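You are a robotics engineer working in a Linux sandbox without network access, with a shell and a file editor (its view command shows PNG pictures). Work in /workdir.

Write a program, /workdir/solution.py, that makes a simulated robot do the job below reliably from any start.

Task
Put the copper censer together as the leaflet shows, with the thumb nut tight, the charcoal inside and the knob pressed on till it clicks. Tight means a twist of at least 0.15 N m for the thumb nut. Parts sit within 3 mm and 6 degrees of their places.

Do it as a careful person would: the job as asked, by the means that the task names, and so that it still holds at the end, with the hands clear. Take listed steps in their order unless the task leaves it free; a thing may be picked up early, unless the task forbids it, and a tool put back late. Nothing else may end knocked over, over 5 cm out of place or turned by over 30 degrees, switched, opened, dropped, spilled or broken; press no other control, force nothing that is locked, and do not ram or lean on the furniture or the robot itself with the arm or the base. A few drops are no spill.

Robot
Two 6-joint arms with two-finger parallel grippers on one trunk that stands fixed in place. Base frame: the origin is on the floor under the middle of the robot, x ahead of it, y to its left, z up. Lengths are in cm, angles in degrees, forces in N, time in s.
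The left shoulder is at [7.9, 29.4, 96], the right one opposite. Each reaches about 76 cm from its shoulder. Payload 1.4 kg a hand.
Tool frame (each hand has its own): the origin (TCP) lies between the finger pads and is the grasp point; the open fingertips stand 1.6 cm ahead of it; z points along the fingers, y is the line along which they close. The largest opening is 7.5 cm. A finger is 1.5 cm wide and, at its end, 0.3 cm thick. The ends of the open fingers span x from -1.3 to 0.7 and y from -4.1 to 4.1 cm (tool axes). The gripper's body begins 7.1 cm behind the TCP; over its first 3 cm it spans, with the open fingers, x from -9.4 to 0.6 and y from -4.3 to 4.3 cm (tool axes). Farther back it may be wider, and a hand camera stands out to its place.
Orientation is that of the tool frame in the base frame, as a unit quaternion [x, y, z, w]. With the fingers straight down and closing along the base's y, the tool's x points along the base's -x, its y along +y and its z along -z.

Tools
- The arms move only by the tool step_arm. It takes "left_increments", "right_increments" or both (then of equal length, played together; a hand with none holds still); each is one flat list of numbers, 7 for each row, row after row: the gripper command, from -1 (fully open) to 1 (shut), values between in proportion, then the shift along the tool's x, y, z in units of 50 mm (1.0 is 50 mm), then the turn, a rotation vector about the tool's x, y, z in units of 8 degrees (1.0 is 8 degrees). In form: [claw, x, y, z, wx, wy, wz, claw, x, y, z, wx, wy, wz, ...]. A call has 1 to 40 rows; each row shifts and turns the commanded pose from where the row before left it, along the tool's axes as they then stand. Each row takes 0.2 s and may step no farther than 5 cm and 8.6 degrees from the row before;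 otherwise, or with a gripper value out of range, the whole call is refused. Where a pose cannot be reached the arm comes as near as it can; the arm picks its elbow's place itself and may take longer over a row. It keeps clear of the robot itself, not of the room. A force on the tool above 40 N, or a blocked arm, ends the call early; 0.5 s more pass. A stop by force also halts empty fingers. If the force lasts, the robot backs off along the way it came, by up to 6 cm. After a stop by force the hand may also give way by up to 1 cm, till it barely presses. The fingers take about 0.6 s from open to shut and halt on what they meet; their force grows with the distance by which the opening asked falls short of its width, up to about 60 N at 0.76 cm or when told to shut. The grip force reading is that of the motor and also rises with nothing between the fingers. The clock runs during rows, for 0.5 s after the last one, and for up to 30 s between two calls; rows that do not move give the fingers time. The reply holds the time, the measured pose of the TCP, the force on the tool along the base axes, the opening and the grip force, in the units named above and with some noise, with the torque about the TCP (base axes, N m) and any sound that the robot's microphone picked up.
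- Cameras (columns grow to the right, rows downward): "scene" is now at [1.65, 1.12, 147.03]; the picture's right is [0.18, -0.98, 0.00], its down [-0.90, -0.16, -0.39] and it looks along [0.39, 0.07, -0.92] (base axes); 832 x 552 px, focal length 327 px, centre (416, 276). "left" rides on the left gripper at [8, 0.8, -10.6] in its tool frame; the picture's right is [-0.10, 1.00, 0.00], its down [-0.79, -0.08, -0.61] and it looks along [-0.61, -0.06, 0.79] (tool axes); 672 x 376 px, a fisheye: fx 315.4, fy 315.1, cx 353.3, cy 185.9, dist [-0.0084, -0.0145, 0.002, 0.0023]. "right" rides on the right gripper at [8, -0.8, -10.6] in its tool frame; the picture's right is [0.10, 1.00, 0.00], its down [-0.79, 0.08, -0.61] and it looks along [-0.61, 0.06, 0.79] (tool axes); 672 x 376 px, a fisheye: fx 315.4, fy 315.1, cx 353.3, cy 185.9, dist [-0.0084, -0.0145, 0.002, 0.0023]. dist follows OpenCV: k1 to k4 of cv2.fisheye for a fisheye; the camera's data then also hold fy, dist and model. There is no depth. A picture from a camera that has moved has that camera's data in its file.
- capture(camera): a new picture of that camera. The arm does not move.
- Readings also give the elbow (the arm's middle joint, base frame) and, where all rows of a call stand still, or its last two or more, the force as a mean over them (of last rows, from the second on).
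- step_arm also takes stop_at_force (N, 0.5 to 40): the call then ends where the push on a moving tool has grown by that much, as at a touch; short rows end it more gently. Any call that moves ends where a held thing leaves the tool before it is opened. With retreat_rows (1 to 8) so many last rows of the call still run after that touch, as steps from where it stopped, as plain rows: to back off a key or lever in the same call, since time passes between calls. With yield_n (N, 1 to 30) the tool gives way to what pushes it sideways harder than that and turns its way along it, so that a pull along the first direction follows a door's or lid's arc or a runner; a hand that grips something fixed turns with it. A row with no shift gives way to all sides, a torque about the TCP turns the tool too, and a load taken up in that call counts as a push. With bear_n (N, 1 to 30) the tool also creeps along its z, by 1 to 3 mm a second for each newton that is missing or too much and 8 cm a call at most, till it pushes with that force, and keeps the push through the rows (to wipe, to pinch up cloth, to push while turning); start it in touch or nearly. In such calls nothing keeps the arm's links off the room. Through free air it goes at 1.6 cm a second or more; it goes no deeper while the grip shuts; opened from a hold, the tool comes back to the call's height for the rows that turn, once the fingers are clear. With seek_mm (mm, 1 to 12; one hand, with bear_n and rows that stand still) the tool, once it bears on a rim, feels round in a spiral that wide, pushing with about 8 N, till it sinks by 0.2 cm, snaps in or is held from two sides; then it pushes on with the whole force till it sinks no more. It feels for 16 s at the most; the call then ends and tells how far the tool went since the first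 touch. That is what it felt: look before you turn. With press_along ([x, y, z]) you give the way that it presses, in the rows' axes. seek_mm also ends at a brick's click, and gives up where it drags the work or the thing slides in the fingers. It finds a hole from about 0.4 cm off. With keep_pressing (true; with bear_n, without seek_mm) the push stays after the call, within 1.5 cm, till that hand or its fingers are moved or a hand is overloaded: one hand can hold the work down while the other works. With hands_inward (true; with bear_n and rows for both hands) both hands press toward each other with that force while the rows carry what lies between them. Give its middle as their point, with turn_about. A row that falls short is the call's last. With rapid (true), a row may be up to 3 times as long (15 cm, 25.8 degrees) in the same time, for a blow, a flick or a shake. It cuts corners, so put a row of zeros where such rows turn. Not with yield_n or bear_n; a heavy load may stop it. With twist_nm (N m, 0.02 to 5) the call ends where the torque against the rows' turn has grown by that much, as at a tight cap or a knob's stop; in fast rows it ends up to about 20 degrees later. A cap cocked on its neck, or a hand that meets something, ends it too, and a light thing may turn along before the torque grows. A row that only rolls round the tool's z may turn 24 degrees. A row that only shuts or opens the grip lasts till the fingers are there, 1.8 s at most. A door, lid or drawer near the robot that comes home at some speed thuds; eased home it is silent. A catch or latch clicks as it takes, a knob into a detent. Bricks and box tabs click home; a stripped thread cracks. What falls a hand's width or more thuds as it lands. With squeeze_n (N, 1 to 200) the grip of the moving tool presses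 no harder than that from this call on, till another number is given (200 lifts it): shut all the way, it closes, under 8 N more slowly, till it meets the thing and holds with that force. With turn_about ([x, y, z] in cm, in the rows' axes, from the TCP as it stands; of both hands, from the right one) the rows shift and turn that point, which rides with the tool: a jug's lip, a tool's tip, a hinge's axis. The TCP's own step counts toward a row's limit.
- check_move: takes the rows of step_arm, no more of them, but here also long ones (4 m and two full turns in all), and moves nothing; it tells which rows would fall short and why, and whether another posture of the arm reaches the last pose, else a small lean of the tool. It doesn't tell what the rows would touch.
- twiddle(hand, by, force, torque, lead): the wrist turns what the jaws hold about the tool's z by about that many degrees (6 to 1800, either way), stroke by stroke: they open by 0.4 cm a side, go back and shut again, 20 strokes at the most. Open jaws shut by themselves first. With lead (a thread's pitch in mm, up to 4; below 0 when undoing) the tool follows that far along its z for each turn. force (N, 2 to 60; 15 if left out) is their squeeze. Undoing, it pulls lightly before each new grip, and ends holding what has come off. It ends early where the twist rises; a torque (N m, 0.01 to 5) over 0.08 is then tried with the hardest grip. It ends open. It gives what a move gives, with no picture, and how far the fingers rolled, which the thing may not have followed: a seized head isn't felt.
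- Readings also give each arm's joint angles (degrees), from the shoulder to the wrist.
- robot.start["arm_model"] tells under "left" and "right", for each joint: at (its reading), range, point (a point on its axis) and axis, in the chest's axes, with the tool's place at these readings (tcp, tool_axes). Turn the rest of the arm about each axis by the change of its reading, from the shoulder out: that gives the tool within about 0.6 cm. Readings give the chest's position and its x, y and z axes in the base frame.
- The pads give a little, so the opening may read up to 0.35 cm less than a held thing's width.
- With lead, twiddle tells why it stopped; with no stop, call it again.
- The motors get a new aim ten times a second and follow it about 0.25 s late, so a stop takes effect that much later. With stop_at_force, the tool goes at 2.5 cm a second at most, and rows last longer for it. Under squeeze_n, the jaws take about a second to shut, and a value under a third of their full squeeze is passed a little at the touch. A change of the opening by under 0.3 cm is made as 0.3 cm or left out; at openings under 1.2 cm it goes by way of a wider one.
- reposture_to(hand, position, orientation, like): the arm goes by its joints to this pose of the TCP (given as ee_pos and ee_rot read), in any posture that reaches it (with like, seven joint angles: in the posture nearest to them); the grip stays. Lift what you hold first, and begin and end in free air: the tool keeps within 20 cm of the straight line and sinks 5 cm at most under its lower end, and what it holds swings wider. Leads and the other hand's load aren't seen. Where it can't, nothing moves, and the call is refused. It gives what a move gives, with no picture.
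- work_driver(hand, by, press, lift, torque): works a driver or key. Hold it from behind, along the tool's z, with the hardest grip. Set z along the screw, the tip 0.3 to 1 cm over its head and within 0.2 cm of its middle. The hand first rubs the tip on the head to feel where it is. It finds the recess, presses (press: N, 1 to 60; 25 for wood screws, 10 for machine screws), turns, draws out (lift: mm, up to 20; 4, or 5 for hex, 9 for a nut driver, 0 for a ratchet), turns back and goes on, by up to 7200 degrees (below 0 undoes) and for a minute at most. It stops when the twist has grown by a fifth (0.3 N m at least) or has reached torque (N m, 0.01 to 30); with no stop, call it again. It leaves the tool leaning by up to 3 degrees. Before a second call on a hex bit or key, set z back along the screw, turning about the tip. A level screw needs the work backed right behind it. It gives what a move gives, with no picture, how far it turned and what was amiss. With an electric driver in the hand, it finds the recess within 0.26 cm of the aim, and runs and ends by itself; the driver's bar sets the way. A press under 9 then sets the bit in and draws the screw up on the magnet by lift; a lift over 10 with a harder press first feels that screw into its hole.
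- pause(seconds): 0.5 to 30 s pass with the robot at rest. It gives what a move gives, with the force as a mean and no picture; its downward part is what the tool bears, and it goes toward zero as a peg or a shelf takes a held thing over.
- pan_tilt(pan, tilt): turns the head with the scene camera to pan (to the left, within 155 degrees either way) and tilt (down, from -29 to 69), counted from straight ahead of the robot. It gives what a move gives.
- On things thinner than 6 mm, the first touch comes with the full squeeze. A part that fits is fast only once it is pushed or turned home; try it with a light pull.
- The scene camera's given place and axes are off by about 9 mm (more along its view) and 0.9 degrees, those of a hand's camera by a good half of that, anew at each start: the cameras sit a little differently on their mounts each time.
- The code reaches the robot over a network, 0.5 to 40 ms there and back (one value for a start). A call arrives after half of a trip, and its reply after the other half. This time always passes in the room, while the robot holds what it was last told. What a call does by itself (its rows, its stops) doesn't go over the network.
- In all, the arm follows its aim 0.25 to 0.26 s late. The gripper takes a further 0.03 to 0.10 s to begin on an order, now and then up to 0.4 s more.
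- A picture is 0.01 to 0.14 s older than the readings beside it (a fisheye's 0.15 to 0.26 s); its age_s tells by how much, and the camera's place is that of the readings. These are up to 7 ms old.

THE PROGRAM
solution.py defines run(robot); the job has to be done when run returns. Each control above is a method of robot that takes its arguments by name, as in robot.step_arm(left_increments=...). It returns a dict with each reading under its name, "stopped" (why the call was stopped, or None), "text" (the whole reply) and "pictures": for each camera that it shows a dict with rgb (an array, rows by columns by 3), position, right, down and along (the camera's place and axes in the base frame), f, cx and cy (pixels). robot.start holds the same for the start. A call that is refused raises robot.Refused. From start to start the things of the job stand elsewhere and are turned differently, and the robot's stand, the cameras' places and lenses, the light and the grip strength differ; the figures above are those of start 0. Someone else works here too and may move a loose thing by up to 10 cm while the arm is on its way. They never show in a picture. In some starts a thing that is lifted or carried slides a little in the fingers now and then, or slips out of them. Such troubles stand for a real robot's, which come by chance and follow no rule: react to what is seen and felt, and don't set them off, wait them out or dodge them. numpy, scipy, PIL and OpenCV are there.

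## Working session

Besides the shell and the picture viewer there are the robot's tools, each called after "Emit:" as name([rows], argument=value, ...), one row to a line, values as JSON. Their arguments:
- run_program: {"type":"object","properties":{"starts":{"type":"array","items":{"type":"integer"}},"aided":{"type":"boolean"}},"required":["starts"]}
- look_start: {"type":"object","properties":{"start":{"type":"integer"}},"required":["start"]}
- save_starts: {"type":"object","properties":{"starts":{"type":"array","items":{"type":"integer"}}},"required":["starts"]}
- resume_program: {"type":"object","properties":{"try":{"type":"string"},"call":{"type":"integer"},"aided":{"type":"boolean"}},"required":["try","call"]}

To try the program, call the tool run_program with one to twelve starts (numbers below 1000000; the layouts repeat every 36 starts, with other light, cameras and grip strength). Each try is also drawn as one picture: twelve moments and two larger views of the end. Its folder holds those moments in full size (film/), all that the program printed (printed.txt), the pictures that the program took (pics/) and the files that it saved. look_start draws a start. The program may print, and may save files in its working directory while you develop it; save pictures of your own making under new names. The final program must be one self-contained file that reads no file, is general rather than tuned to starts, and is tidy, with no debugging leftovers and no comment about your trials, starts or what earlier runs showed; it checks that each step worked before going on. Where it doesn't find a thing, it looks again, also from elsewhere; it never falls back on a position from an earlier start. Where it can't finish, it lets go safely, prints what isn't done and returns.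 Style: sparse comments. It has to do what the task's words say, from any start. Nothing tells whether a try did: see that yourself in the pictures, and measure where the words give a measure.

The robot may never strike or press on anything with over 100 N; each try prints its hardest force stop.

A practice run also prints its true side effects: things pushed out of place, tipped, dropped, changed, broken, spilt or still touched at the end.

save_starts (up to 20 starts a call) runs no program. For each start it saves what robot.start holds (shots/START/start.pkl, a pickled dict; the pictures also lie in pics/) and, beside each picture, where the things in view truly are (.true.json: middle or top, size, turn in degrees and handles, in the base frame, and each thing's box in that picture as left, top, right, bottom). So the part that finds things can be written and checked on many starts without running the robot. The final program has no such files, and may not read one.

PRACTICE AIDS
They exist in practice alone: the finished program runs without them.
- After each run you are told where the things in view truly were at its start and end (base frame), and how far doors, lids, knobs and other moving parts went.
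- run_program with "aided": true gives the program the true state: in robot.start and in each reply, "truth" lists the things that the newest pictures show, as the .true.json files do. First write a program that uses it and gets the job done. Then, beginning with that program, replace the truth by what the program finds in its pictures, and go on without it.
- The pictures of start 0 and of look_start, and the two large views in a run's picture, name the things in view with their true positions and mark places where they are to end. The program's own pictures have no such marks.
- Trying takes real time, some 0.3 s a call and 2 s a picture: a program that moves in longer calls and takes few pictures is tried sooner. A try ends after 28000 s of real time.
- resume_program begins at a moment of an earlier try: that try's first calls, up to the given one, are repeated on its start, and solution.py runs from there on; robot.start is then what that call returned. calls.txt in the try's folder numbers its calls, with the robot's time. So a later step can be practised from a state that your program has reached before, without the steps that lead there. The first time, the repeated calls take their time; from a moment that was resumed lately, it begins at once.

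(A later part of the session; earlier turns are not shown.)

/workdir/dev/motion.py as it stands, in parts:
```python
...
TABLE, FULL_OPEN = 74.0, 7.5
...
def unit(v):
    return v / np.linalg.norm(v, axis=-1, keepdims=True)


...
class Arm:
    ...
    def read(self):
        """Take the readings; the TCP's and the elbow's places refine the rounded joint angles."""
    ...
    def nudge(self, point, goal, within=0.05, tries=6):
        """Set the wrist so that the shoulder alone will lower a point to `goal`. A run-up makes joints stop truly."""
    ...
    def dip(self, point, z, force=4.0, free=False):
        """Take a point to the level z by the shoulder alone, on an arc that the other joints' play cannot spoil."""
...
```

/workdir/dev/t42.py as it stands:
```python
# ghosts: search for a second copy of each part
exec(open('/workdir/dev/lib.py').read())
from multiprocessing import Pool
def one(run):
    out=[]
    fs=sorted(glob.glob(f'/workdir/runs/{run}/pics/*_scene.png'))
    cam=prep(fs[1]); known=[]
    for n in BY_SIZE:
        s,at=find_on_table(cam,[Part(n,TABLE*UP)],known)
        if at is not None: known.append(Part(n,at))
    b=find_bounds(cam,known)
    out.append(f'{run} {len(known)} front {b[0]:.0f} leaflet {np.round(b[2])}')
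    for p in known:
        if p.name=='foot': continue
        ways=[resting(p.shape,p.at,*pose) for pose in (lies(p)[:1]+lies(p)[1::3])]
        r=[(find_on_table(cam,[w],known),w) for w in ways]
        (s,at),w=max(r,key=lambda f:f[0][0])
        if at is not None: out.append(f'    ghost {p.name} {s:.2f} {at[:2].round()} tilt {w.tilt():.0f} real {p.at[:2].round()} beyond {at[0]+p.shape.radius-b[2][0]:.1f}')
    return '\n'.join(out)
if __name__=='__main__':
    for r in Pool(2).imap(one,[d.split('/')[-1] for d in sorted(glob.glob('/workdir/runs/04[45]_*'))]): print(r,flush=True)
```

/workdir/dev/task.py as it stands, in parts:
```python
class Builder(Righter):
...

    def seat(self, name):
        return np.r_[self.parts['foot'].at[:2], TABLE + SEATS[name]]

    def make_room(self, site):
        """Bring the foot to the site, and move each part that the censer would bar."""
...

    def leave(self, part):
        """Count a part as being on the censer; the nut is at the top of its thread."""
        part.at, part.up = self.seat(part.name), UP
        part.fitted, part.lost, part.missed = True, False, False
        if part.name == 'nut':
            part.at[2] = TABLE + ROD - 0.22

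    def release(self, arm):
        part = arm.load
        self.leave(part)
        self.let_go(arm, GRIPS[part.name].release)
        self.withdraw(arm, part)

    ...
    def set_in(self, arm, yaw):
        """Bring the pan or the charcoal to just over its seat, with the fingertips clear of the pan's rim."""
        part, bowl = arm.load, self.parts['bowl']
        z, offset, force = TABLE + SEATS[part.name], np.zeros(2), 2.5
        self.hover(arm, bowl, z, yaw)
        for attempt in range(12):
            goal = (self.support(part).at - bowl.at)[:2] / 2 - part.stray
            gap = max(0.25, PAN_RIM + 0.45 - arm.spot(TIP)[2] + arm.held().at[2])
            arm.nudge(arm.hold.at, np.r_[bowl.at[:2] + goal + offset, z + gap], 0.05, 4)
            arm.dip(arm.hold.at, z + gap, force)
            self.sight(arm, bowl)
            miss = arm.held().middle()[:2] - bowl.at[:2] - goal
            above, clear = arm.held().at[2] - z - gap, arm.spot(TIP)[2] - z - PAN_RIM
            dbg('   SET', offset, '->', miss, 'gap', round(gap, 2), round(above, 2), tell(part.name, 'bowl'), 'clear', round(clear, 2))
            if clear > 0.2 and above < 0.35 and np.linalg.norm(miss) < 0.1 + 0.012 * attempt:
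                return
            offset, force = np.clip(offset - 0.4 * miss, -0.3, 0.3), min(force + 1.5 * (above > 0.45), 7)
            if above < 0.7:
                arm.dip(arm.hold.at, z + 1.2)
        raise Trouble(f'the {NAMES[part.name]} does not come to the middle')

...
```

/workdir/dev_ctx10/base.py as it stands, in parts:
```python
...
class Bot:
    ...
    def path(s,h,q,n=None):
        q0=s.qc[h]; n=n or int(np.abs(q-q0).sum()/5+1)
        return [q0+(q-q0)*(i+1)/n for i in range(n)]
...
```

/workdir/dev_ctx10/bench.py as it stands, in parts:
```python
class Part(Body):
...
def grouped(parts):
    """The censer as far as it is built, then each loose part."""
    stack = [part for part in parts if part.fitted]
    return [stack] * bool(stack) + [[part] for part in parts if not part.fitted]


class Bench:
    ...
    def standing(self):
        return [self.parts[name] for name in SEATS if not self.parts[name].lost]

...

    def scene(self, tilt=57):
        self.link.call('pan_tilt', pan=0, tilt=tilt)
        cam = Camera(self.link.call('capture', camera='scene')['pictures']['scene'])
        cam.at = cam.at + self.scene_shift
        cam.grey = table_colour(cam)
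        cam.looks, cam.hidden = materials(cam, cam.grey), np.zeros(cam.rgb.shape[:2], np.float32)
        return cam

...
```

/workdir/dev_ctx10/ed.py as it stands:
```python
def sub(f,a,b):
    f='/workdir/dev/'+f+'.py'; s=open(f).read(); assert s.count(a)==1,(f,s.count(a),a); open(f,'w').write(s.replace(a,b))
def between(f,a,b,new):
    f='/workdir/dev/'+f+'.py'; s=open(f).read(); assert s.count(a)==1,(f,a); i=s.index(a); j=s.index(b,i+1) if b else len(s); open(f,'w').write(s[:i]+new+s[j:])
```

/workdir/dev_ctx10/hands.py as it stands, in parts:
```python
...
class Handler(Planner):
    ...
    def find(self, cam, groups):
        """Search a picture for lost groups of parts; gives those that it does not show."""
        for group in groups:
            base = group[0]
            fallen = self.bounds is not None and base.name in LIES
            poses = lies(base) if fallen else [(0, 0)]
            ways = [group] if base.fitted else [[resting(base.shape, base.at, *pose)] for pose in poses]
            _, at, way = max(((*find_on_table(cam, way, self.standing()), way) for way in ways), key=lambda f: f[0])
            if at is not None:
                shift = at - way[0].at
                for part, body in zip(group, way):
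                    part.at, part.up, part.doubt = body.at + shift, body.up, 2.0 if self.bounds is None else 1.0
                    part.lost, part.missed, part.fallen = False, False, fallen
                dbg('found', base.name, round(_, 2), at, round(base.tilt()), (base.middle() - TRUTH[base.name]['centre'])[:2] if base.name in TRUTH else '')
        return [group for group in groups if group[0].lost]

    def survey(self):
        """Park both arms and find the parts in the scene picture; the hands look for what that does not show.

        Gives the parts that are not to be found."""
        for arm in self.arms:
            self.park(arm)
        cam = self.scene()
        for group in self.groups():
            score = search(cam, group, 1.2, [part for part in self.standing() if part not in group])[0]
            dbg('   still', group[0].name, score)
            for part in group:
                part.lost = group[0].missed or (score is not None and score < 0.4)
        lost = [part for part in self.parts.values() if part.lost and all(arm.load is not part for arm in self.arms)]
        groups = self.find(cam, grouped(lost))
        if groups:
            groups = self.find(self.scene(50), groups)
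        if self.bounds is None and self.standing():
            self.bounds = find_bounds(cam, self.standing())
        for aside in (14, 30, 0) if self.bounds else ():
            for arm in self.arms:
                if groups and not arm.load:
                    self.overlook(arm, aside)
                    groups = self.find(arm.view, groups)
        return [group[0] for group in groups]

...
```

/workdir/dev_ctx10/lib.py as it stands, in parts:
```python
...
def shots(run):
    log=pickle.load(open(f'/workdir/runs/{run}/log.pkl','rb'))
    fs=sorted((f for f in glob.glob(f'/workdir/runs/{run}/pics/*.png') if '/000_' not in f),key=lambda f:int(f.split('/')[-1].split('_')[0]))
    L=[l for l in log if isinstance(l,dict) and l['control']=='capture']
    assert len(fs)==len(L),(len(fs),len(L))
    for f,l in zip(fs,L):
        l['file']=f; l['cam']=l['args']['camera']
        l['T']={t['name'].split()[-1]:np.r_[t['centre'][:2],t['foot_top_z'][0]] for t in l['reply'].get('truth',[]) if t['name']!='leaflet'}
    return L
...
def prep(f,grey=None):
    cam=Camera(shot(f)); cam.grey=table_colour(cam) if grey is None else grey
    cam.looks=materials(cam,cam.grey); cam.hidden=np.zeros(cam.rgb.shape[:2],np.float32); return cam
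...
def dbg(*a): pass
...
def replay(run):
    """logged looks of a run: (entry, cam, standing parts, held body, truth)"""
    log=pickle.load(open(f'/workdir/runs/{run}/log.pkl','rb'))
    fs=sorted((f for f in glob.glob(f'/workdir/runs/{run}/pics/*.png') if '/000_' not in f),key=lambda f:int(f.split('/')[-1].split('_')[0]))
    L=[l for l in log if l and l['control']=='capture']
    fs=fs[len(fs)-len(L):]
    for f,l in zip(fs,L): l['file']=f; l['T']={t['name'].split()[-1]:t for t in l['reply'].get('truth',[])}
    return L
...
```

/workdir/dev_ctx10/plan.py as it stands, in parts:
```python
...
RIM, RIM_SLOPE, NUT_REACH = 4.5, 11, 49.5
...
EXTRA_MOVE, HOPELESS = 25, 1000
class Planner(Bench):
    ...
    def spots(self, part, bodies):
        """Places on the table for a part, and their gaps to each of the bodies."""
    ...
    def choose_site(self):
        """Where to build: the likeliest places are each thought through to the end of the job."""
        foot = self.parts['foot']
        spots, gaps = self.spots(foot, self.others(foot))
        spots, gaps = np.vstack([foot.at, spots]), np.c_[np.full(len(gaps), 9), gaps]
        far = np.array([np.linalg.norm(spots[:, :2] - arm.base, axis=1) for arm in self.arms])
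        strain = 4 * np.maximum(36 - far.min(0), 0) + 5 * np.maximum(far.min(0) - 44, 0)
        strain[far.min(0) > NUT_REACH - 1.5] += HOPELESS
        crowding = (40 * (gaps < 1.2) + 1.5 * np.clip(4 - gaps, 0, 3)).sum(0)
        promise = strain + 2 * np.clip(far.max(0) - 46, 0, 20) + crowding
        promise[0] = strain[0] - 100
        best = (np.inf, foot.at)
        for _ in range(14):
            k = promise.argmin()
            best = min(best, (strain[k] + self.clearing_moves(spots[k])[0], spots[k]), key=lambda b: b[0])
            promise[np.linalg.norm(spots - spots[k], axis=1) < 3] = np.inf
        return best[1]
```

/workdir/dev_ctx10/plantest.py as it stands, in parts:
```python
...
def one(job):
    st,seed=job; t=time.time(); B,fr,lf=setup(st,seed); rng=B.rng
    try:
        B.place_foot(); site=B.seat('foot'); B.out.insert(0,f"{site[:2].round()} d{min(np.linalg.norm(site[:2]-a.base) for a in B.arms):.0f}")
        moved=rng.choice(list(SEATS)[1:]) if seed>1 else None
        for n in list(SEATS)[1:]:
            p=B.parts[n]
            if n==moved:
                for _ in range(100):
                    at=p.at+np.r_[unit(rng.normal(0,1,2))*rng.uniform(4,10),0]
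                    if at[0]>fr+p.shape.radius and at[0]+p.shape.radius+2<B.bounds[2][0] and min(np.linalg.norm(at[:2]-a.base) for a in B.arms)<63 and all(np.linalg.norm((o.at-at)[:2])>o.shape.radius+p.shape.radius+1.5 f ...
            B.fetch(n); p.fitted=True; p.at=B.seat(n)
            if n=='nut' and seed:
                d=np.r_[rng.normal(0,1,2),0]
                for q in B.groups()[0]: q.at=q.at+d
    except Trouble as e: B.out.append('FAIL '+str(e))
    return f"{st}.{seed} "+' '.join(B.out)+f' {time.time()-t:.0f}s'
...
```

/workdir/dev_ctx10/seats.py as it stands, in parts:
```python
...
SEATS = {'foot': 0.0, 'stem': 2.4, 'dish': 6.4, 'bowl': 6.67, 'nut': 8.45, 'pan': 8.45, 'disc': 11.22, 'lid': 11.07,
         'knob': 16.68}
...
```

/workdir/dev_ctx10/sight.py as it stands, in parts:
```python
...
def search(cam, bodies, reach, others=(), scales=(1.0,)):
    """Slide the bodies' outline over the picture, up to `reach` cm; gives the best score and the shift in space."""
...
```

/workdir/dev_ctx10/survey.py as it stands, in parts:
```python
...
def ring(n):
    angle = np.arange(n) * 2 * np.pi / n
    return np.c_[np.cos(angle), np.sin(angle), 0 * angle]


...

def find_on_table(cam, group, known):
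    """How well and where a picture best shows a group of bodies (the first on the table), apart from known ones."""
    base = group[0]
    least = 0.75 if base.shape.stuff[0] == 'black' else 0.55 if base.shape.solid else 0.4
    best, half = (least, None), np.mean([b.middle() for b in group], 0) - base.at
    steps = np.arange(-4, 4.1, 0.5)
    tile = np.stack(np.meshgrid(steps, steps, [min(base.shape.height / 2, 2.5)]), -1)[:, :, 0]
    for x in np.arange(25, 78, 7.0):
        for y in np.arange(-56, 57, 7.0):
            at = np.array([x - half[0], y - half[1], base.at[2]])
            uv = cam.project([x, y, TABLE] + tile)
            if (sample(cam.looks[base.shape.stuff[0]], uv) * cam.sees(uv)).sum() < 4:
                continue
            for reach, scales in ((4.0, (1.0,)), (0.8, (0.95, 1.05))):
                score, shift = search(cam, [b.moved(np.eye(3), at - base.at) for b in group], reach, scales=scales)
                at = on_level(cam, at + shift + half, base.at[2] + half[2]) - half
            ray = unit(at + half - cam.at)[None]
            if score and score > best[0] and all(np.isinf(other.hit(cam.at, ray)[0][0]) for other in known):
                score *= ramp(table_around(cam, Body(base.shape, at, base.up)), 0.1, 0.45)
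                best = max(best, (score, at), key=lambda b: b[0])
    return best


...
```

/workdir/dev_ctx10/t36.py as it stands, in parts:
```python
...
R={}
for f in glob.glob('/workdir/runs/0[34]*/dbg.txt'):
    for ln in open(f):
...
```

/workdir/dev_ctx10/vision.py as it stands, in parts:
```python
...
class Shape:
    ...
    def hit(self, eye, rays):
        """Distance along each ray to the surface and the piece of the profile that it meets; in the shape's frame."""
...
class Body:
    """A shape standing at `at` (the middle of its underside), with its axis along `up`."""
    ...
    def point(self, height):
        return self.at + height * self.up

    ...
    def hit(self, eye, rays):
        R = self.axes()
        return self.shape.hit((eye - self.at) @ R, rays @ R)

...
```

```bash
cd /workdir; cat > dev/t43.py <<'EOF'
# seat hypothesis in recovery scene pictures: top part (present) vs next part (absent)
exec(open('/workdir/dev/lib.py').read())
from multiprocessing import Pool
ORDER=list(SEATS)
def one(run):
    out=[]
    try: L=replay(run)
    except Exception as e: return ''
    last=None
    for l in L:
        if 'look' in l: last=l['look']
        if l['args']['camera']!='scene' or last is None: continue
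        B=last['bodies']
        if 'foot' not in B: continue
        f=B['foot'][0]
        st=[n for n in ORDER if n in B and np.linalg.norm((B[n][0]-f)[:2])<1]
        if len(st)<2 and st!=['foot']: continue
        cam=prep(l['file'])
        stack=[Part(n,np.r_[f[:2],TABLE+SEATS[n]]) for n in st]
        s,sh=search(cam,stack,3.0)
        if not s or s<.45: continue
        cam.at=cam.at-sh
        txt=f'{run} {l["file"][-13:-10]} '
        for k,lab in ((len(st)-1,'IS'),(len(st),'NOT')):
            if k<1 or k>8: continue
            base=stack[:k]; body=Part(ORDER[k],np.r_[f[:2],TABLE+SEATS[ORDER[k]]])
            a=search(cam,base,1.2)[0]; b,d=search(cam,[body],1.2,base); c=search(cam,base+[body],1.2)[0]
            txt+=f' | {lab} {ORDER[k]} alone {b or -9:.2f} ({np.linalg.norm(d):.1f}) stack {a:.2f}->{c:.2f}'
        out.append(txt)
    return '\n'.join(out)
if __name__=='__main__':
    for r in Pool(2).imap(one,[d.split('/')[-1] for d in sorted(glob.glob('/workdir/runs/0[34]*')) if os.path.exists(d+'/log.pkl') and d.split('/')[-1]>'031']):
        if r: print(r,flush=True)
EOF
time OMP_NUM_THREADS=1 timeout 560 python3 dev/t43.py | awk '!s[$1 $5 $13]++' | cut -c1-170
```

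```text
031_start110 260  | IS bowl alone 1.00 (0.4) stack 0.53->0.98 | NOT nut alone -9.00 (0.0) stack 0.98->0.93
031_start110 563  | IS knob alone 0.82 (0.0) stack 0.85->0.98
031_start112 373  | IS nut alone -9.00 (0.0) stack 0.98->0.98 | NOT pan alone -9.00 (1.8) stack 0.98->0.77
031_start112 598  | IS knob alone 0.80 (0.5) stack 0.85->0.97
031_start113 563  | IS knob alone 0.81 (0.5) stack 0.85->0.97
031_start114 487  | IS pan alone 0.79 (0.3) stack 0.93->0.97 | NOT disc alone -9.00 (0.0) stack 0.97->0.98
031_start114 685  | IS knob alone 0.77 (0.4) stack 0.86->0.97
031_start117 364  | IS nut alone -9.00 (0.0) stack 0.95->0.95 | NOT pan alone -9.00 (1.7) stack 0.95->0.78
031_start117 457  | IS pan alone 0.94 (0.4) stack 0.90->0.95 | NOT disc alone -9.00 (0.0) stack 0.95->0.95
031_start117 710  | IS disc alone -9.00 (0.0) stack 0.96->0.96 | NOT lid alone 0.71 (0.0) stack 0.96->0.87
031_start117 810  | IS knob alone 0.78 (0.3) stack 0.86->0.96
031_start118 241  | IS bowl alone 1.00 (0.4) stack 0.55->1.00 | NOT nut alone -9.00 (0.0) stack 1.00->0.96
031_start118 656  | IS knob alone 0.80 (0.6) stack 0.87->0.96
031_start119 540  | IS nut alone -9.00 (0.0) stack 0.99->0.98 | NOT pan alone -9.00 (1.7) stack 0.98->0.80
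031_start119 629  | IS pan alone 0.98 (0.4) stack 0.92->0.97 | NOT disc alone -9.00 (0.0) stack 0.97->0.98
031_start119 699  | IS disc alone -9.00 (0.0) stack 0.80->0.82 | NOT lid alone 0.81 (0.4) stack 0.82->0.89
031_start121 101  | NOT stem alone 0.02 (1.0) stack 0.74->0.70
031_start121 545  | IS pan alone 0.78 (0.5) stack 0.95->0.99 | NOT disc alone -9.00 (0.0) stack 0.99->0.99
031_start121 725  | IS knob alone 0.81 (0.3) stack 0.84->0.98
031_start122 101  | NOT stem alone 0.08 (1.3) stack 0.76->0.70
031_start122 623  | IS knob alone 0.75 (0.2) stack 0.84->0.96
031_start124 383  | IS nut alone -9.00 (0.0) stack 0.98->0.98 | NOT pan alone -9.00 (1.8) stack 0.98->0.79
031_start124 681  | IS knob alone 0.76 (0.5) stack 0.87->0.95
031_start128 304  | IS nut alone -9.00 (0.0) stack 1.00->1.00 | NOT pan alone -9.00 (1.8) stack 1.00->0.81
031_start128 682  | IS knob alone 0.81 (0.4) stack 0.83->0.97
031_start139 126  | IS stem alone 0.98 (0.2) stack 0.69->0.86 | NOT dish alone 0.06 (1.5) stack 0.86->0.60
031_start139 772  | IS knob alone 0.81 (0.0) stack 0.83->0.93
032_start152 045  | NOT stem alone 0.03 (0.5) stack 0.73->0.69
032_start152 565  | IS knob alone 0.76 (0.4) stack 0.85->0.98
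032_start156 505  | IS nut alone -9.00 (0.0) stack 1.00->0.95 | NOT pan alone 0.83 (0.6) stack 0.95->0.99
032_start159 618  | IS disc alone -9.00 (0.0) stack 0.98->0.98 | NOT lid alone 0.74 (0.4) stack 0.98->0.87
032_start159 638  | IS pan alone 0.88 (0.5) stack 0.94->0.98 | NOT disc alone -9.00 (0.0) stack 0.98->0.98
032_start162 658  | IS knob alone 0.79 (0.5) stack 0.86->0.97
032_start163 595  | IS knob alone 0.74 (0.2) stack 0.85->0.97
032_start165 637  | IS nut alone -9.00 (0.0) stack 0.98->0.98 | NOT pan alone -9.00 (1.8) stack 0.98->0.77
032_start166 569  | IS nut alone -9.00 (0.0) stack 0.98->0.98 | NOT pan alone -9.00 (1.8) stack 0.98->0.78
032_start166 899  | IS knob alone 0.77 (0.3) stack 0.88->0.97
032_start167 696  | IS knob alone 0.81 (0.2) stack 0.84->0.97
032_start168 554  | IS nut alone -9.00 (0.0) stack 1.00->1.00 | NOT pan alone -9.00 (1.8) stack 1.00->0.78
032_start168 804  | IS pan alone 0.81 (0.5) stack 0.95->0.99 | NOT disc alone -9.00 (0.0) stack 0.99->0.99
032_start168 894  | IS disc alone -9.00 (0.0) stack 0.98->0.97 | NOT lid alone 0.70 (0.6) stack 0.97->0.87
032_start168 046  | IS knob alone 0.80 (0.5) stack 0.85->0.99
032_start170 684  | IS knob alone 0.87 (0.6) stack 0.86->0.97
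032_start171 656  | IS nut alone -9.00 (0.0) stack 0.94->0.94 | NOT pan alone -9.00 (1.5) stack 0.94->0.77
032_start171 801  | IS pan alone 0.88 (0.4) stack 0.92->0.96 | NOT disc alone -9.00 (0.0) stack 0.96->0.96
032_start171 883  | IS disc alone -9.00 (0.0) stack 0.95->0.95 | NOT lid alone 0.61 (0.5) stack 0.95->0.74
032_start171 997  | IS knob alone 0.84 (0.2) stack 0.84->0.94
032_start172 065  | NOT stem alone 0.07 (0.7) stack 0.77->0.71
032_start172 254  | IS bowl alone 1.00 (0.6) stack 0.53->0.98 | NOT nut alone -9.00 (0.0) stack 0.98->0.94
032_start172 871  | IS lid alone 0.98 (0.4) stack 0.78->0.97 | NOT knob alone 0.19 (0.7) stack 0.97->0.87
033_start156 617  | IS knob alone 0.77 (0.2) stack 0.84->0.97
033_start159 176  | IS stem alone 0.68 (0.2) stack 0.65->0.82 | NOT dish alone 0.56 (1.8) stack 0.82->0.69
033_start165 264  | IS bowl alone 1.00 (0.6) stack 0.49->0.99 | NOT nut alone -9.00 (0.0) stack 0.99->0.95
033_start166 590  | IS knob alone 0.79 (0.7) stack 0.87->0.96
033_start168 490  | IS pan alone 0.79 (0.3) stack 0.95->0.99 | NOT disc alone -9.00 (0.0) stack 0.99->0.99
033_start168 629  | IS lid alone 0.97 (0.0) stack 0.76->0.98 | NOT knob alone 0.15 (0.5) stack 0.98->0.85
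033_start168 674  | IS knob alone 0.82 (0.5) stack 0.87->0.98
033_start172 222  | IS bowl alone 1.00 (0.4) stack 0.53->0.98 | NOT nut alone -9.00 (0.0) stack 0.98->0.94
033_start172 739  | IS knob alone 0.79 (0.4) stack 0.86->0.99
033_start179 542  | IS knob alone 0.77 (0.3) stack 0.84->0.97
033_start187 726  | IS knob alone 0.79 (0.3) stack 0.85->0.95
033_start190 404  | IS nut alone -9.00 (0.0) stack 1.00->1.00 | NOT pan alone -9.00 (1.7) stack 1.00->0.80
033_start190 592  | IS lid alone 0.95 (0.0) stack 0.77->0.96 | NOT knob alone 0.31 (1.0) stack 0.96->0.88
033_start190 667  | IS knob alone 0.83 (0.2) stack 0.84->0.98
033_start209 654  | IS knob alone 0.71 (0.2) stack 0.85->0.97
033_start211 231  | IS bowl alone 1.00 (0.4) stack 0.57->0.99 | NOT nut alone -9.00 (0.0) stack 0.99->0.93
033_start213 185  | IS dish alone 0.97 (0.3) stack 0.56->0.96 | NOT bowl alone 0.00 (1.7) stack 0.96->0.42
033_start213 642  | IS knob alone 0.81 (0.4) stack 0.85->0.99
034_start217 091  | NOT stem alone 0.02 (1.1) stack 0.73->0.72
034_start219 031  | NOT stem alone 0.09 (1.3) stack 0.77->0.72
034_start234 070  | NOT stem alone 0.06 (1.3) stack 0.73->0.70
035_start244 076  | NOT stem alone 0.03 (1.3) stack 0.75->0.67
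036_start159 315  | IS nut alone -9.00 (0.0) stack 1.00->1.00 | NOT pan alone -9.00 (1.8) stack 1.00->0.80
036_start159 529  | IS disc alone -9.00 (0.0) stack 0.98->0.98 | NOT lid alone 0.70 (0.6) stack 0.98->0.87
036_start165 039  | NOT stem alone 0.08 (0.6) stack 0.74->0.71
036_start168 533  | IS disc alone -9.00 (0.0) stack 0.97->0.97 | NOT lid alone 0.73 (0.0) stack 0.97->0.88
036_start211 619  | IS disc alone -9.00 (0.0) stack 0.98->0.98 | NOT lid alone 0.67 (0.6) stack 0.98->0.85
036_start240 066  | NOT stem alone 0.00 (0.6) stack 0.72->0.69
036_start240 240  | IS bowl alone 0.99 (0.4) stack 0.53->0.99 | NOT nut alone -9.00 (0.0) stack 0.99->0.96
036_start245 261  | IS bowl alone 1.00 (0.6) stack 0.51->0.99 | NOT nut alone -9.00 (0.0) stack 0.99->0.95
037_start252 144  | IS stem alone 0.97 (0.2) stack 0.74->0.89 | NOT dish alone 0.13 (1.7) stack 0.89->0.62
037_start253 217  | IS bowl alone 1.00 (0.4) stack 0.50->0.99 | NOT nut alone -9.00 (0.0) stack 0.99->0.95
037_start257 029  | NOT stem alone 0.01 (1.2) stack 0.71->0.68
037_start257 217  | IS dish alone 1.00 (0.3) stack 0.53->0.96 | NOT bowl alone 0.00 (0.9) stack 0.96->0.40
037_start258 258  | IS dish alone 0.97 (0.2) stack 0.51->0.95 | NOT bowl alone 0.00 (1.2) stack 0.95->0.42
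037_start259 060  | NOT stem alone 0.26 (1.5) stack 0.73->0.65
038_start257 236  | IS dish alone 1.00 (0.2) stack 0.53->0.96 | NOT bowl alone 0.00 (1.3) stack 0.96->0.40
039_start257 236  | IS dish alone 0.99 (0.2) stack 0.54->0.96 | NOT bowl alone 0.00 (1.2) stack 0.96->0.40
040_start261 163  | IS dish alone 0.98 (0.3) stack 0.60->0.96 | NOT bowl alone 0.01 (1.6) stack 0.96->0.46
040_start262 029  | NOT stem alone 0.00 (1.2) stack 0.71->0.68
040_start263 122  | IS stem alone 0.98 (0.2) stack 0.71->0.88 | NOT dish alone 0.09 (1.5) stack 0.88->0.61
040_start263 268  | IS bowl alone 1.00 (0.4) stack 0.55->1.00 | NOT nut alone -9.00 (0.0) stack 1.00->0.95
040_start264 495  | IS lid alone 0.98 (0.4) stack 0.76->0.99 | NOT knob alone 0.17 (0.3) stack 0.99->0.86
040_start267 068  | NOT stem alone 0.10 (1.4) stack 0.78->0.71
040_start267 374  | IS nut alone -9.00 (0.0) stack 0.98->0.98 | NOT pan alone -9.00 (1.8) stack 0.98->0.79
040_start269 630  | IS disc alone -9.00 (0.0) stack 0.98->0.97 | NOT lid alone 0.71 (0.4) stack 0.97->0.85
040_start269 641  | IS pan alone 0.75 (0.4) stack 0.93->0.97 | NOT disc alone -9.00 (0.0) stack 0.97->0.96
044_start272 104  | NOT stem alone 0.09 (1.6) stack 0.73->0.69
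044_start272 173  | IS stem alone 0.96 (0.6) stack 0.73->0.88 | NOT dish alone 0.09 (1.8) stack 0.88->0.62
044_start272 669  | IS pan alone 0.81 (0.0) stack 0.93->0.98 | NOT disc alone -9.00 (0.0) stack 0.98->0.98
044_start273 362  | IS nut alone -9.00 (0.0) stack 0.98->0.98 | NOT pan alone -9.00 (1.7) stack 0.98->0.78
044_start274 212  | IS bowl alone 1.00 (0.4) stack 0.47->1.00 | NOT nut alone -9.00 (0.0) stack 1.00->0.96
044_start276 579  | IS disc alone -9.00 (0.0) stack 0.94->0.94 | NOT lid alone 0.63 (0.6) stack 0.94->0.87
044_start278 099  | NOT stem alone 0.08 (1.3) stack 0.73->0.68
044_start282 155  | IS stem alone 0.99 (0.2) stack 0.75->0.91 | NOT dish alone 0.10 (1.6) stack 0.91->0.61
044_start282 416  | IS nut alone -9.00 (0.0) stack 0.98->0.98 | NOT pan alone -9.00 (1.8) stack 0.98->0.78
real	0m19.490s
user	0m36.490s
sys	0m1.343s
```

```bash
cd /workdir; (OMP_NUM_THREADS=1 python3 dev/plantest.py 1 > /tmp/plan_before.txt); cat > /tmp/e.py <<'EOF'
exec(open('/workdir/dev/ed.py').read())
# height feedback when setting in
sub('task', "np.zeros(2), 2.5\n", "np.zeros(3), 2.5\n")
sub('task', """            arm.nudge(arm.hold.at, np.r_[bowl.at[:2] + goal + offset, z + gap], 0.05, 4)
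            arm.dip(arm.hold.at, z + gap, force)
""", """            arm.nudge(arm.hold.at, np.r_[bowl.at[:2] + goal, z + gap] + offset, 0.05, 4)
            arm.dip(arm.hold.at, z + gap + offset[2], force)
""")
sub('task', """            offset, force = np.clip(offset - 0.4 * miss, -0.3, 0.3), min(force + 1.5 * (above > 0.45), 7)
            if above < 0.7:
                arm.dip(arm.hold.at, z + 1.2)
""", """            offset = np.clip(offset - np.r_[0.4 * miss, 0.6 * above], (-0.3, -0.3, 0), (0.3, 0.3, 0.5))
            force = min(force + 1.5 * (above > 0.45), 7)
            if above < 0.7:
                arm.dip(arm.hold.at, z + 1.2 + offset[2])
""")
# seat and leave belong to what is known
sub('task', """    def seat(self, name):
        return np.r_[self.parts['foot'].at[:2], TABLE + SEATS[name]]

""", "")
s = open('/workdir/dev/task.py').read()
i = s.index("    def leave(self, part):"); j = s.index("    def release(self, arm):")
leave = s[i:j]
between('task', "    def leave(self, part):", "    def release(self, arm):", "")
sub('bench', "    def scene(self, tilt=57):", """    def seat(self, name):
        return np.r_[self.parts['foot'].at[:2], TABLE + SEATS[name]]

""" + leave + "    def scene(self, tilt=57):")
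sub('hands', "    def survey(self):", '''    def landed(self, cam, part):
        """Tell whether a part that was on its way to the censer shows in its place there."""
        if not part.route or self.parts['foot'].lost:
            return False
        stack, top = self.groups()[0], Body(part.shape, self.seat(part.name))
        without, topped = (search(cam, bodies, 1.2)[0] or 0 for bodies in (stack, stack + [top]))
        dbg('   landed', part.name, without, topped)
        return topped > without + 0.025

    def survey(self):''')
sub('hands', """        groups = self.find(cam, grouped(lost))
""", """        for part in lost:
            if self.landed(cam, part):
                self.leave(part)
        groups = self.find(cam, grouped([part for part in lost if part.lost]))
""")
sub('hands', """            _, at, way = max(((*find_on_table(cam, way, self.standing()), way) for way in ways), key=lambda f: f[0])
""", """            finds = [(*find_on_table(cam, way, self.standing(), self.bounds and self.bounds[2]), way) for way in ways]
            _, at, way = max(finds, key=lambda find: find[0])
""")
sub('survey', '''def find_on_table(cam, group, known):
    """How well and where a picture best shows a group of bodies (the first on the table), apart from known ones."""
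''', '''def is_known(cam, point, known, leaflet):
    """Tell whether what a picture shows at a point is one of the known bodies, or a drawing on the leaflet."""
    if leaflet is not None and point[0] > leaflet[0] and leaflet[1] - 5 < point[1] < leaflet[2] + 5:
        return True
    rays = unit(point + 0.5 * ring(3) - cam.at)
    return any(np.isfinite(other.hit(cam.at, rays)[0]).sum() > 1 for other in known)


def find_on_table(cam, group, known, leaflet):
    """How well and where a picture best shows a group of bodies (the first on the table), apart from known things."""
''')
sub('survey', """            ray = unit(at + half - cam.at)[None]
            if score and score > best[0] and all(np.isinf(other.hit(cam.at, ray)[0][0]) for other in known):
""", """            if score and score > best[0] and not is_known(cam, at + half, known, leaflet):
""")
sub('plan', """        strain[far.min(0) > NUT_REACH - 1.5] += HOPELESS
""", """        strain += 3 * np.maximum(self.bounds[0] + 13 - spots[:, 0], 0)
        strain[far.min(0) > NUT_REACH - 1.5] += HOPELESS
""")
sub('plan', '"""Where to build: the likeliest places are each thought through to the end of the job."""', '"""Where to build, well in from the table\'s edge: the likeliest places are each thought through to the end."""')
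EOF
python3 /tmp/e.py; sed -i 's/find_on_table(cam,\[Part(n,TABLE\*UP)\],known)/find_on_table(cam,[Part(n,TABLE*UP)],known,None)/; s/find_on_table(cam,\[w\],known)/find_on_table(cam,[w],known,b[2])/' dev/t42.py
sed -i 's/B.out.insert(0,f"{site\[:2\].round()} d/B.out.insert(0,f"{site[:2].round()} e{site[0]-B.bounds[0]:.0f} d/' dev/plantest.py
OMP_NUM_THREADS=1 python3 dev/plantest.py 1 > /tmp/plan_after.txt; paste -d'\n' <(cut -c1-170 /tmp/plan_before.txt) <(cut -c1-170 /tmp/plan_after.txt); for f in before after; do grep -o '>' /tmp/plan_$f.txt | wc -l; done
```

```text
0.1 [42.  8.] d42 knob:l10> foot:l15> stem:l15 dish:l15 bowl:l15 nut:l18/-12 pan:r19 disc:l15 lid:r23 knob:l10 8s
0.1 [43.  9.] e11 d43 knob:l10> foot:l15> stem:l15 dish:l15 bowl:l15 nut:l18/-25 pan:r23 disc:l15 lid:r27 knob:l10 6s
1.1 [39.  1.] d44 foot:l15> stem:l15 dish:l15 bowl:l15 nut:r10 pan:r15 disc:r19 lid:r23 knob:l10 6s
1.1 [41.  4.] e9 d44 foot:l15> stem:l15> stem:l15 dish:l15 bowl:l15 nut:r14 pan:r15 disc:r19 lid:r23 knob:l10 7s
2.1 [47. -9.] d46 foot:r15> stem:l27 dish:l27 bowl:l28 nut:r14 pan:r15 disc:r22 lid:r15 knob:r14 17s
2.1 [ 46. -10.] e13 d45 foot:r15> stem:l27 dish:l27 bowl:l28 nut:r14 pan:r15 disc:r22 lid:r15 knob:r14 21s
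3.1 [34. -7.] d37 foot:l15> stem:l15 dish:l15 bowl:r15 nut:l10 pan:r15/60 disc:r15 lid:r15 knob:l20/25 3s
3.1 [39. -6.] e13 d41 foot:l15> stem:l15 dish:l15 bowl:r15 nut:l10 pan:r15/60 disc:r15 lid:r15 knob:l20/25 3s
4.1 [41.  3.] d45 disc:r15> foot:l23> stem:l15 dish:l15/-40 bowl:l15 nut:r14 pan:l15 disc:r15 lid:r15 knob:l10 11s
4.1 [41.  3.] e7 d45 disc:r15> foot:l23> stem:l15 dish:l15/-40 bowl:l15 nut:r14 pan:l15 disc:r15 lid:r15 knob:l10 10s
5.1 [40. -5.] d42 nut:l10> foot:r19> stem:l15 dish:l15 bowl:l15 nut:l10 pan:r15 disc:r15 lid:r15 knob:r10 14s
5.1 [40. -2.] e7 d44 nut:l10> foot:r19> stem:l15 dish:l15 bowl:l15 nut:l10 pan:r15 disc:r15 lid:r15 knob:r10 15s
6.1 [ 44. -11.] d43 foot:r15> stem:l27 dish:l27 bowl:l28 nut:r18 pan:r19/40 disc:r15 lid:r15 knob:r10 6s
6.1 [ 45. -11.] e9 d44 foot:r15> stem:l28 dish:l27 bowl:l31> bowl:r27 nut:r18 pan:r15/-25 disc:r15 lid:r15 knob:r10 7s
7.1 [ 50. -32.] d44 foot:r15> disc:r15/-25> stem:r15 dish:l23> dish:r15/25 nut:r30>! bowl:l39>! bowl:r27! nut:r10 disc:r15>! pan:r47/25>! pan:r15! disc:r15 lid:r15 knob:l
7.1 [ 50. -32.] e7 d44 foot:r15> disc:r15/-25> stem:r15 dish:l23> dish:r15/25 nut:r30>! bowl:l39>! bowl:r27! nut:r10 disc:r15>! pan:r47/25>! pan:r15! disc:r15 lid:r15 kno
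8.1 [39. -2.] d43 pan:l15> foot:r23> stem:l15 dish:l15 bowl:l15 nut:r10 pan:l15 disc:r15 lid:r15 knob:r10 7s
8.1 [43. -3.] e12 d46 pan:l15> foot:r23> stem:l15 dish:l15 bowl:l15 nut:r10 pan:l15 disc:r15 lid:r15 knob:r10 6s
9.1 [ 45. -10.] d44 foot:l23> stem:r15/12 dish:r15 bowl:l27 nut:r10 pan:r15/25 disc:r15/25 lid:r15 knob:r18 15s
9.1 [ 45. -10.] e20 d44 foot:l23> stem:r15/12 dish:r15 bowl:l27 nut:r10 pan:r15/25 disc:r15/25 lid:r15 knob:r18 16s
10.1 [ 47. -14.] d44 stem:r15 dish:l15> dish:r19 bowl:l23> bowl:r27 nut:r10 pan:r15 disc:r15 lid:r35/-12> lid:r15 knob:r14 13s
10.1 [ 47. -14.] e7 d44 stem:r15 dish:l15> dish:r19 bowl:l23> bowl:r27 nut:r10 pan:r15 disc:r15 lid:r35/-12> lid:r15 knob:r14 13s
11.1 [46. 15.] d43 foot:l19> stem:l15 dish:l15 bowl:l15 nut:r10> nut:l10 pan:r15> pan:l15 disc:r15> disc:l15 lid:r31> lid:l19 knob:l10 16s
11.1 [47.  9.] e11 d46 foot:l19> stem:l15 dish:l15 bowl:l15 nut:r10> nut:l14 pan:r27 disc:r15> disc:l15 lid:r31> lid:l27 knob:l10 14s
12.1 [38.  6.] d40 foot:l19> stem:l15 dish:l15 bowl:l19 nut:l10 pan:r15 disc:r15 lid:r15 knob:l10 9s
12.1 [39.  6.] e8 d41 foot:l19> stem:l15 dish:l15 bowl:l19 nut:l10 pan:r15 disc:r15 lid:r15 knob:l10 6s
13.1 [41. -8.] d41 nut:l10> foot:l15> stem:r15 dish:l15 bowl:l19 nut:r10 pan:r15 disc:l35> disc:r15 lid:r15/12 knob:l22> knob:r10 30s
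13.1 [50. 13.] e17 d47 stem:l15 dish:l15 bowl:l15 nut:l10 pan:r15> pan:l15 disc:l35/12> disc:l15 lid:r15> lid:l15 knob:l20 18s
14.1 [40. -2.] d44 dish:l15> foot:l15> stem:l15 dish:l15 bowl:l15 nut:r10 pan:r27/12 disc:l19/12 lid:r15 knob:l14 12s
14.1 [47.  4.] e14 d48 foot:l15> stem:l15 dish:r19 bowl:l15 nut:r10> nut:l10 pan:r27/12 disc:l19/12 lid:r23 knob:l18 8s
15.1 [39. -1.] d44 foot:l19> stem:l15 dish:l15 bowl:l15 nut:l18 pan:r15 disc:r15 lid:r31> lid:r15 knob:l14 4s
15.1 [42.  5.] e10 d44 foot:l19> stem:l15 dish:l15 bowl:l15 nut:l18 pan:r15 disc:r15 lid:r31> lid:r19 knob:l10 4s
16.1 [43. -8.] d43 pan:r15> foot:r27> stem:r15 dish:l19 bowl:l23 nut:r10/-25 pan:r15 disc:r15 lid:r23 knob:l14> knob:r10 9s
16.1 [44. -8.] e8 d44 pan:r15> foot:r27> stem:r15 dish:l23 bowl:l23 nut:r10/-25 pan:r15 disc:r15 lid:r23 knob:l14> knob:r10 10s
17.1 [43.  1.] d47 foot:l19> stem:l15 dish:l15 bowl:l15/-12 nut:l10 pan:r15 disc:r15 lid:r15 knob:l14 6s
17.1 [43.  1.] e18 d47 foot:l19> stem:l15 dish:l15 bowl:l15/-12 nut:l10 pan:r15 disc:r15 lid:r15 knob:l14 7s
18.1 [46.  5.] d48 foot:l15> stem:l15 dish:l15/12 bowl:l15 nut:l18 pan:r23 disc:l15 lid:r27 knob:l14 8s
18.1 [46.  5.] e15 d48 foot:l15> stem:l15 dish:l15/12 bowl:l15 nut:l18 pan:r23 disc:l15 lid:r27 knob:l14 6s
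19.1 [39.  1.] d44 foot:r15> stem:l15 dish:l15 bowl:l15 nut:l18/-25 pan:r15 disc:r15 lid:r15 knob:l10 10s
19.1 [39. -1.] e9 d44 foot:r15> stem:l19/-12> stem:r15 dish:l15 bowl:l15 nut:l18/-25 pan:r15 disc:r15 lid:r15 knob:l10 13s
20.1 [41.  3.] d44 bowl:l15> foot:l15> stem:r15 dish:l15 bowl:l15 nut:r10/-85 pan:r15 disc:r15/-25 lid:r15 knob:l10 13s
20.1 [41.  3.] e7 d44 bowl:l15> foot:l15> stem:r15 dish:l15 bowl:l15 nut:r10/-85 pan:r15 disc:r15/-25 lid:r15 knob:l10 12s
21.1 [ 48. -13.] d45 stem:r28 dish:r15 bowl:r27 nut:r18/-12 pan:r15 disc:r15 lid:r15 knob:l22> knob:r10 5s
21.1 [ 48. -13.] e14 d45 stem:r28 dish:r15 bowl:r27 nut:r18/-12 pan:r15 disc:r15 lid:r15 knob:l22> knob:r10 5s
22.1 [33.  6.] d36 foot:r15> stem:l15 dish:l15 bowl:r15 nut:r10/-12 pan:r15/40 disc:r15/-40 lid:r15 knob:r10 16s
22.1 [ 42. -11.] e16 d41 foot:r15> stem:r19 dish:l23 bowl:r15 nut:r10/-12 pan:r15/40 disc:r15/-40 lid:r15 knob:r10/-12 17s
23.1 [42.  3.] d45 foot:l15> stem:l15 dish:l15 bowl:l15 nut:l10 pan:r15 disc:r15/-25 lid:r19 knob:l14 5s
23.1 [42.  3.] e7 d45 foot:l15> stem:l15 dish:l15 bowl:l15 nut:l10 pan:r15 disc:r15/-25 lid:r19 knob:l14 7s
24.1 [46.  7.] d47 foot:l15> stem:r27 dish:l15 bowl:l19 nut:r38> nut:l10 pan:r27 disc:r35> disc:l19 lid:r27 knob:l14/12 9s
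24.1 [46.  7.] e7 d47 foot:l15> stem:r27 dish:l15 bowl:l19 nut:r38> nut:l10 pan:r27 disc:r35> disc:l19 lid:r27 knob:l14/12 9s
25.1 [33. -6.] d36 foot:l15> stem:l15/-60 dish:r15 bowl:l15 nut:l10 pan:r15/60 disc:r15 lid:l15 knob:l10/-12 15s
25.1 [34. -7.] e10 d36 foot:l15> stem:l15/-60 dish:r15 bowl:l15 nut:l10 pan:r19/60 disc:r15 lid:l15 knob:l10/-12 13s
26.1 [48. -7.] d48 foot:r15> stem:r15 dish:l27 bowl:l28 nut:r30> nut:r14 pan:r15 disc:r15 lid:r23 knob:r14 16s
26.1 [48. -7.] e10 d48 foot:r15> stem:r15 dish:l27 bowl:l28 nut:r30> nut:r14 pan:r15 disc:r15 lid:r23 knob:r14 14s
27.1 [44. 34.] d38 foot:l15> stem:l15 dish:l15 bowl:l15 nut:l10 pan:l15 disc:l15/25 lid:r19> lid:l15 knob:l10 9s
27.1 [44. 34.] e15 d38 foot:l15> stem:l15 dish:l15 bowl:l15 nut:l10 pan:l15 disc:l15/25 lid:r19> lid:l15 knob:l10 9s
28.1 [46.  5.] d47 foot:l15> stem:l15 dish:l15/-12 bowl:l19 nut:l10 pan:r43> pan:l15 disc:r22/-12 lid:r27 knob:l34/-12> knob:l18 26s
28.1 [46.  5.] e7 d47 foot:l15> stem:l15 dish:l15/-12 bowl:l19 nut:l10 pan:r43> pan:l15 disc:r22/-12 lid:r27 knob:l34/-12> knob:l18 25s
29.1 [47. -5.] d48 stem:l43/-12> stem:r15 dish:l23 bowl:l27 nut:r10 pan:r23 disc:r15/25 lid:r15 knob:r18 14s
29.1 [47. -5.] e9 d48 stem:l43/-12> stem:r15 dish:l23 bowl:l27 nut:r10 pan:r23 disc:r15/25 lid:r15 knob:r18 14s
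30.1 [38. 13.] d36 dish:l15> foot:r19> stem:l15 dish:l15 bowl:l23 nut:l10 pan:r23 disc:r22 lid:r27 knob:l14/12 18s
30.1 [ 44. -13.] e13 d41 disc:r15> foot:r19> stem:r15 dish:r23 bowl:l23> bowl:r15 nut:r10 pan:r15 disc:r15 lid:r15 knob:r14/-12 20s
31.1 [49. 16.] d46 foot:l15> stem:l15 dish:l15/-60 bowl:l28 nut:r10> nut:l10 pan:r15> pan:l15 disc:r15> disc:l15 lid:r43> lid:l15 knob:l42/25> knob:l14 15s
31.1 [49. 16.] e7 d46 foot:l15> stem:l15 dish:l15/-60 bowl:l28 nut:r10> nut:l10 pan:r15> pan:l15 disc:r15> disc:l15 lid:r43> lid:l15 knob:l42/25> knob:l14 15s
32.1 [39. -2.] d43 foot:r15> stem:l15 dish:l15 bowl:l19 nut:r10 pan:r15 disc:r15 lid:r15 knob:l14 4s
32.1 [40. -2.] e8 d44 foot:r15> stem:l15 dish:l15 bowl:l19 nut:r10 pan:r15 disc:r15 lid:r15 knob:l18 2s
33.1 [44. -5.] d46 lid:r15> foot:l15> stem:l31> stem:l19 dish:l19 bowl:l19 nut:l22> nut:r10 pan:r15 disc:r27/25> disc:r15 lid:r15 knob:l10> knob:r14 23s
33.1 [44.  6.] e7 d45 foot:l15> stem:l31/-12> stem:l15 dish:l15/-12 bowl:l19 nut:l22/-12> nut:l10 pan:r23 disc:l47/-40> disc:l15 lid:r23 knob:l10 33s
34.1 [ 45. -10.] d44 stem:l28 dish:l27 bowl:l31> bowl:r27 nut:r18 pan:r19 disc:r15 lid:r15 knob:r10 11s
34.1 [ 45. -10.] e7 d44 stem:l28 dish:l27 bowl:l31> bowl:r27 nut:r18 pan:r19 disc:r15 lid:r15 knob:r10 10s
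35.1 [36.  2.] d41 foot:l15> stem:l15/25 dish:l15 bowl:l15 nut:l10 pan:r15 disc:r15 lid:r15 knob:l10 5s
35.1 [42.  5.] e13 d44 foot:l15> stem:l15/25 dish:l15 bowl:l15 nut:l10 pan:r19 disc:r19 lid:l23 knob:l10 4s
78
78
```

```bash
cd /workdir; python3 - <<'EOF'
exec(open('/workdir/dev/ed.py').read())
sub('plan', "strain += 3 * np.maximum(self.bounds[0] + 13 - spots[:, 0], 0)", "strain += 2.5 * np.maximum(self.bounds[0] + 12 - spots[:, 0], 0)")
EOF
cat dev/x6.py dev/x7.py; cat build.sh; cat dev/dbg.py | head -70
```

```text
def run(robot):
    B = Builder(robot)
    try:
        for n in ('stem', 'dish'):
            B.parts[n].fitted = True; B.parts[n].at = B.seat(n)
        B.survey()
        dbg('BOWL', TRUTH['bowl'])
        if TRUTH['bowl']['tilt'] < 170: print('not upside down', TRUTH['bowl']['tilt']); return
        B.parts['bowl'].lost = True
        for arm in B.arms: B.overlook(arm, 9)
        B.parts['bowl'].lost = True
        B.bounds = (B.bounds[0], (-34.7, 27.6), B.bounds[2]); dbg(B.bounds)
        B.persist(B.recover)
        B.persist(B.fit, 'bowl', B.thread)
        B.stand_back(True)
    except Trouble as e: print('TROUBLE', e); dbg('TROUBLE', e)
    finally: savelog()

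def run(robot):
    B = Builder(robot)
    try:
        arm = min(B.arms, key=lambda a: abs(a.p[1]))
        for n in ('stem', 'dish', 'bowl', 'nut', 'pan', 'disc'):
            B.parts[n].fitted = True; B.parts[n].at = B.seat(n)
        B.get_bearings()
        yaw = arm.heading(B.seat('pan'))
        for n in ('pan', 'disc'):
            B.parts[n].route = Route(0, arm, 15, 0, yaw, yaw, B.seat(n))
        B.persist(B.fit, 'disc', B.set_in)
        B.stand_back(True)
    except Trouble as e: print('TROUBLE', e); dbg('TROUBLE', e)
    finally: savelog()
#!/bin/bash
cd /workdir/dev
cat head.py motion.py vision.py shapes.py seats.py sight.py fingers.py survey.py bench.py plan.py hands.py right.py task.py dbg.py $@ > ../solution.py
python3 -c "import ast;ast.parse(open('/workdir/solution.py').read())"

import pickle, time
np.set_printoptions(precision=2, suppress=True, linewidth=200)
LOG = []
TRUTH = {}
_call = Link.call
def _logged(self, control, **k):
    r = _call(self, control, **k)
    LOG.append(dict(n=len(LOG)+1, control=control, args=k, reply={a: b for a, b in r.items() if a != 'pictures'},
                    arms={a.name: dict(q=a.q.copy(), aim=a.aim.copy(), p=a.p.copy(), R=a.R.copy(), w=a.width, sag=a.sag.copy()) for a in self.arms}))
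    extra = {a: b for a, b in r.items() if a not in self.robot.start and a not in ('taken', 'truth', 'pictures', 'text', 'stopped') and 'allow a turn' not in a and 'mean force' not in a and a != 'stops so far' and not a.startswith('stopped in')}
    if r.get('stopped') or extra: dbg('  !', control, r.get('stopped'), extra)
    if r.get('truth'):
        TRUTH.clear(); TRUTH.update(truth(r))
    return r
Link.call = _logged
def savelog(): pickle.dump(LOG, open('log.pkl', 'wb'))
def truth(r): return {t['name'].split()[-1]: t for t in r['truth']}
_F = open('dbg.txt', 'w')
def dbg(*a): print(len(LOG), *a, file=_F, flush=True)
def true_at(n): t = TRUTH[n]; return np.r_[t['centre'][:2], t['foot_top_z'][0]]
def dbg_look(bench, arm, cam, seen):
    bodies = list(seen) + ([arm.held()] if arm.load else [])
    LOG[-1]['look'] = dict(at=cam.at, R=cam.R, grey=arm.grey, p=arm.p, Rt=arm.R, w=arm.width, load=arm.load and arm.load.name,
        bodies={q.name: (q.at.copy(), q.up.copy()) for q in bench.standing()}, held=arm.load and (arm.held().at, arm.held().up), seen=[q.name for q in seen])
    msg = ''
    if arm.load and arm.load.name in TRUTH:
        n = arm.load.name; b = arm.held(); t = TRUTH[n]
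        e = b.point(b.shape.height/2) - t['centre']
        msg = f"held {n} at {b.at} up {np.degrees(b.up[:2])} tilt {np.degrees(np.arccos(min(b.up[2],1))):.1f}/{t['tilt']} err {e}"
        if n != 'foot' and 'foot' in TRUTH: msg += f" rel-foot est {b.at[:2]-bench.parts['foot'].at[:2]} err {e[:2]-(bench.parts['foot'].at-true_at('foot'))[:2]}"
    dbg('LOOK', arm.name, 'p', arm.p, 'shift', arm.shift, 'twist', np.degrees(arm.twist), ' '.join(f"{q.name}{(q.at-true_at(q.name))[:2]}" if q.name in TRUTH else q.name for q in seen), msg)
    im = (255*(cam.rgb/255)**.75).astype(np.uint8); im = cv2.resize(im, None, fx=2, fy=2, interpolation=cv2.INTER_CUBIC)
    allb = bench.standing() + bodies[len(seen):]
    for b in allb:
        if unit(b.at-cam.at) @ cam.R[:, 2] < .4: continue
        col = (255, 0, 255) if b not in bench.standing() else (0, 255, 255) if b in seen else (255, 0, 0)
        for u in b.outline(cam, [o for o in allb if o is not b], 4)[1]:
            cv2.circle(im, tuple(int(v*16) for v in u*2+.5), 14, col, -1, cv2.LINE_AA, 4)
    cv2.imwrite(f'look{len(LOG):03d}.jpg', im[::-1, ::-1, ::-1], [cv2.IMWRITE_JPEG_QUALITY, 88])
def tell(n, base):
    if n not in TRUTH or base not in TRUTH: return ''
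    t, b = TRUTH[n], TRUTH[base]
    return f"TRUE {n} off {np.subtract(t['centre'][:2], b['centre'][:2]).round(2)} z {t['centre'][2] - SHAPES[n].height / 2 - TABLE - SEATS[n]:.2f} tilt {t['tilt']} rel {(t['yaw'] - b['yaw']) % 360:.0f} base yaw {b['yaw']:.0f}"
```

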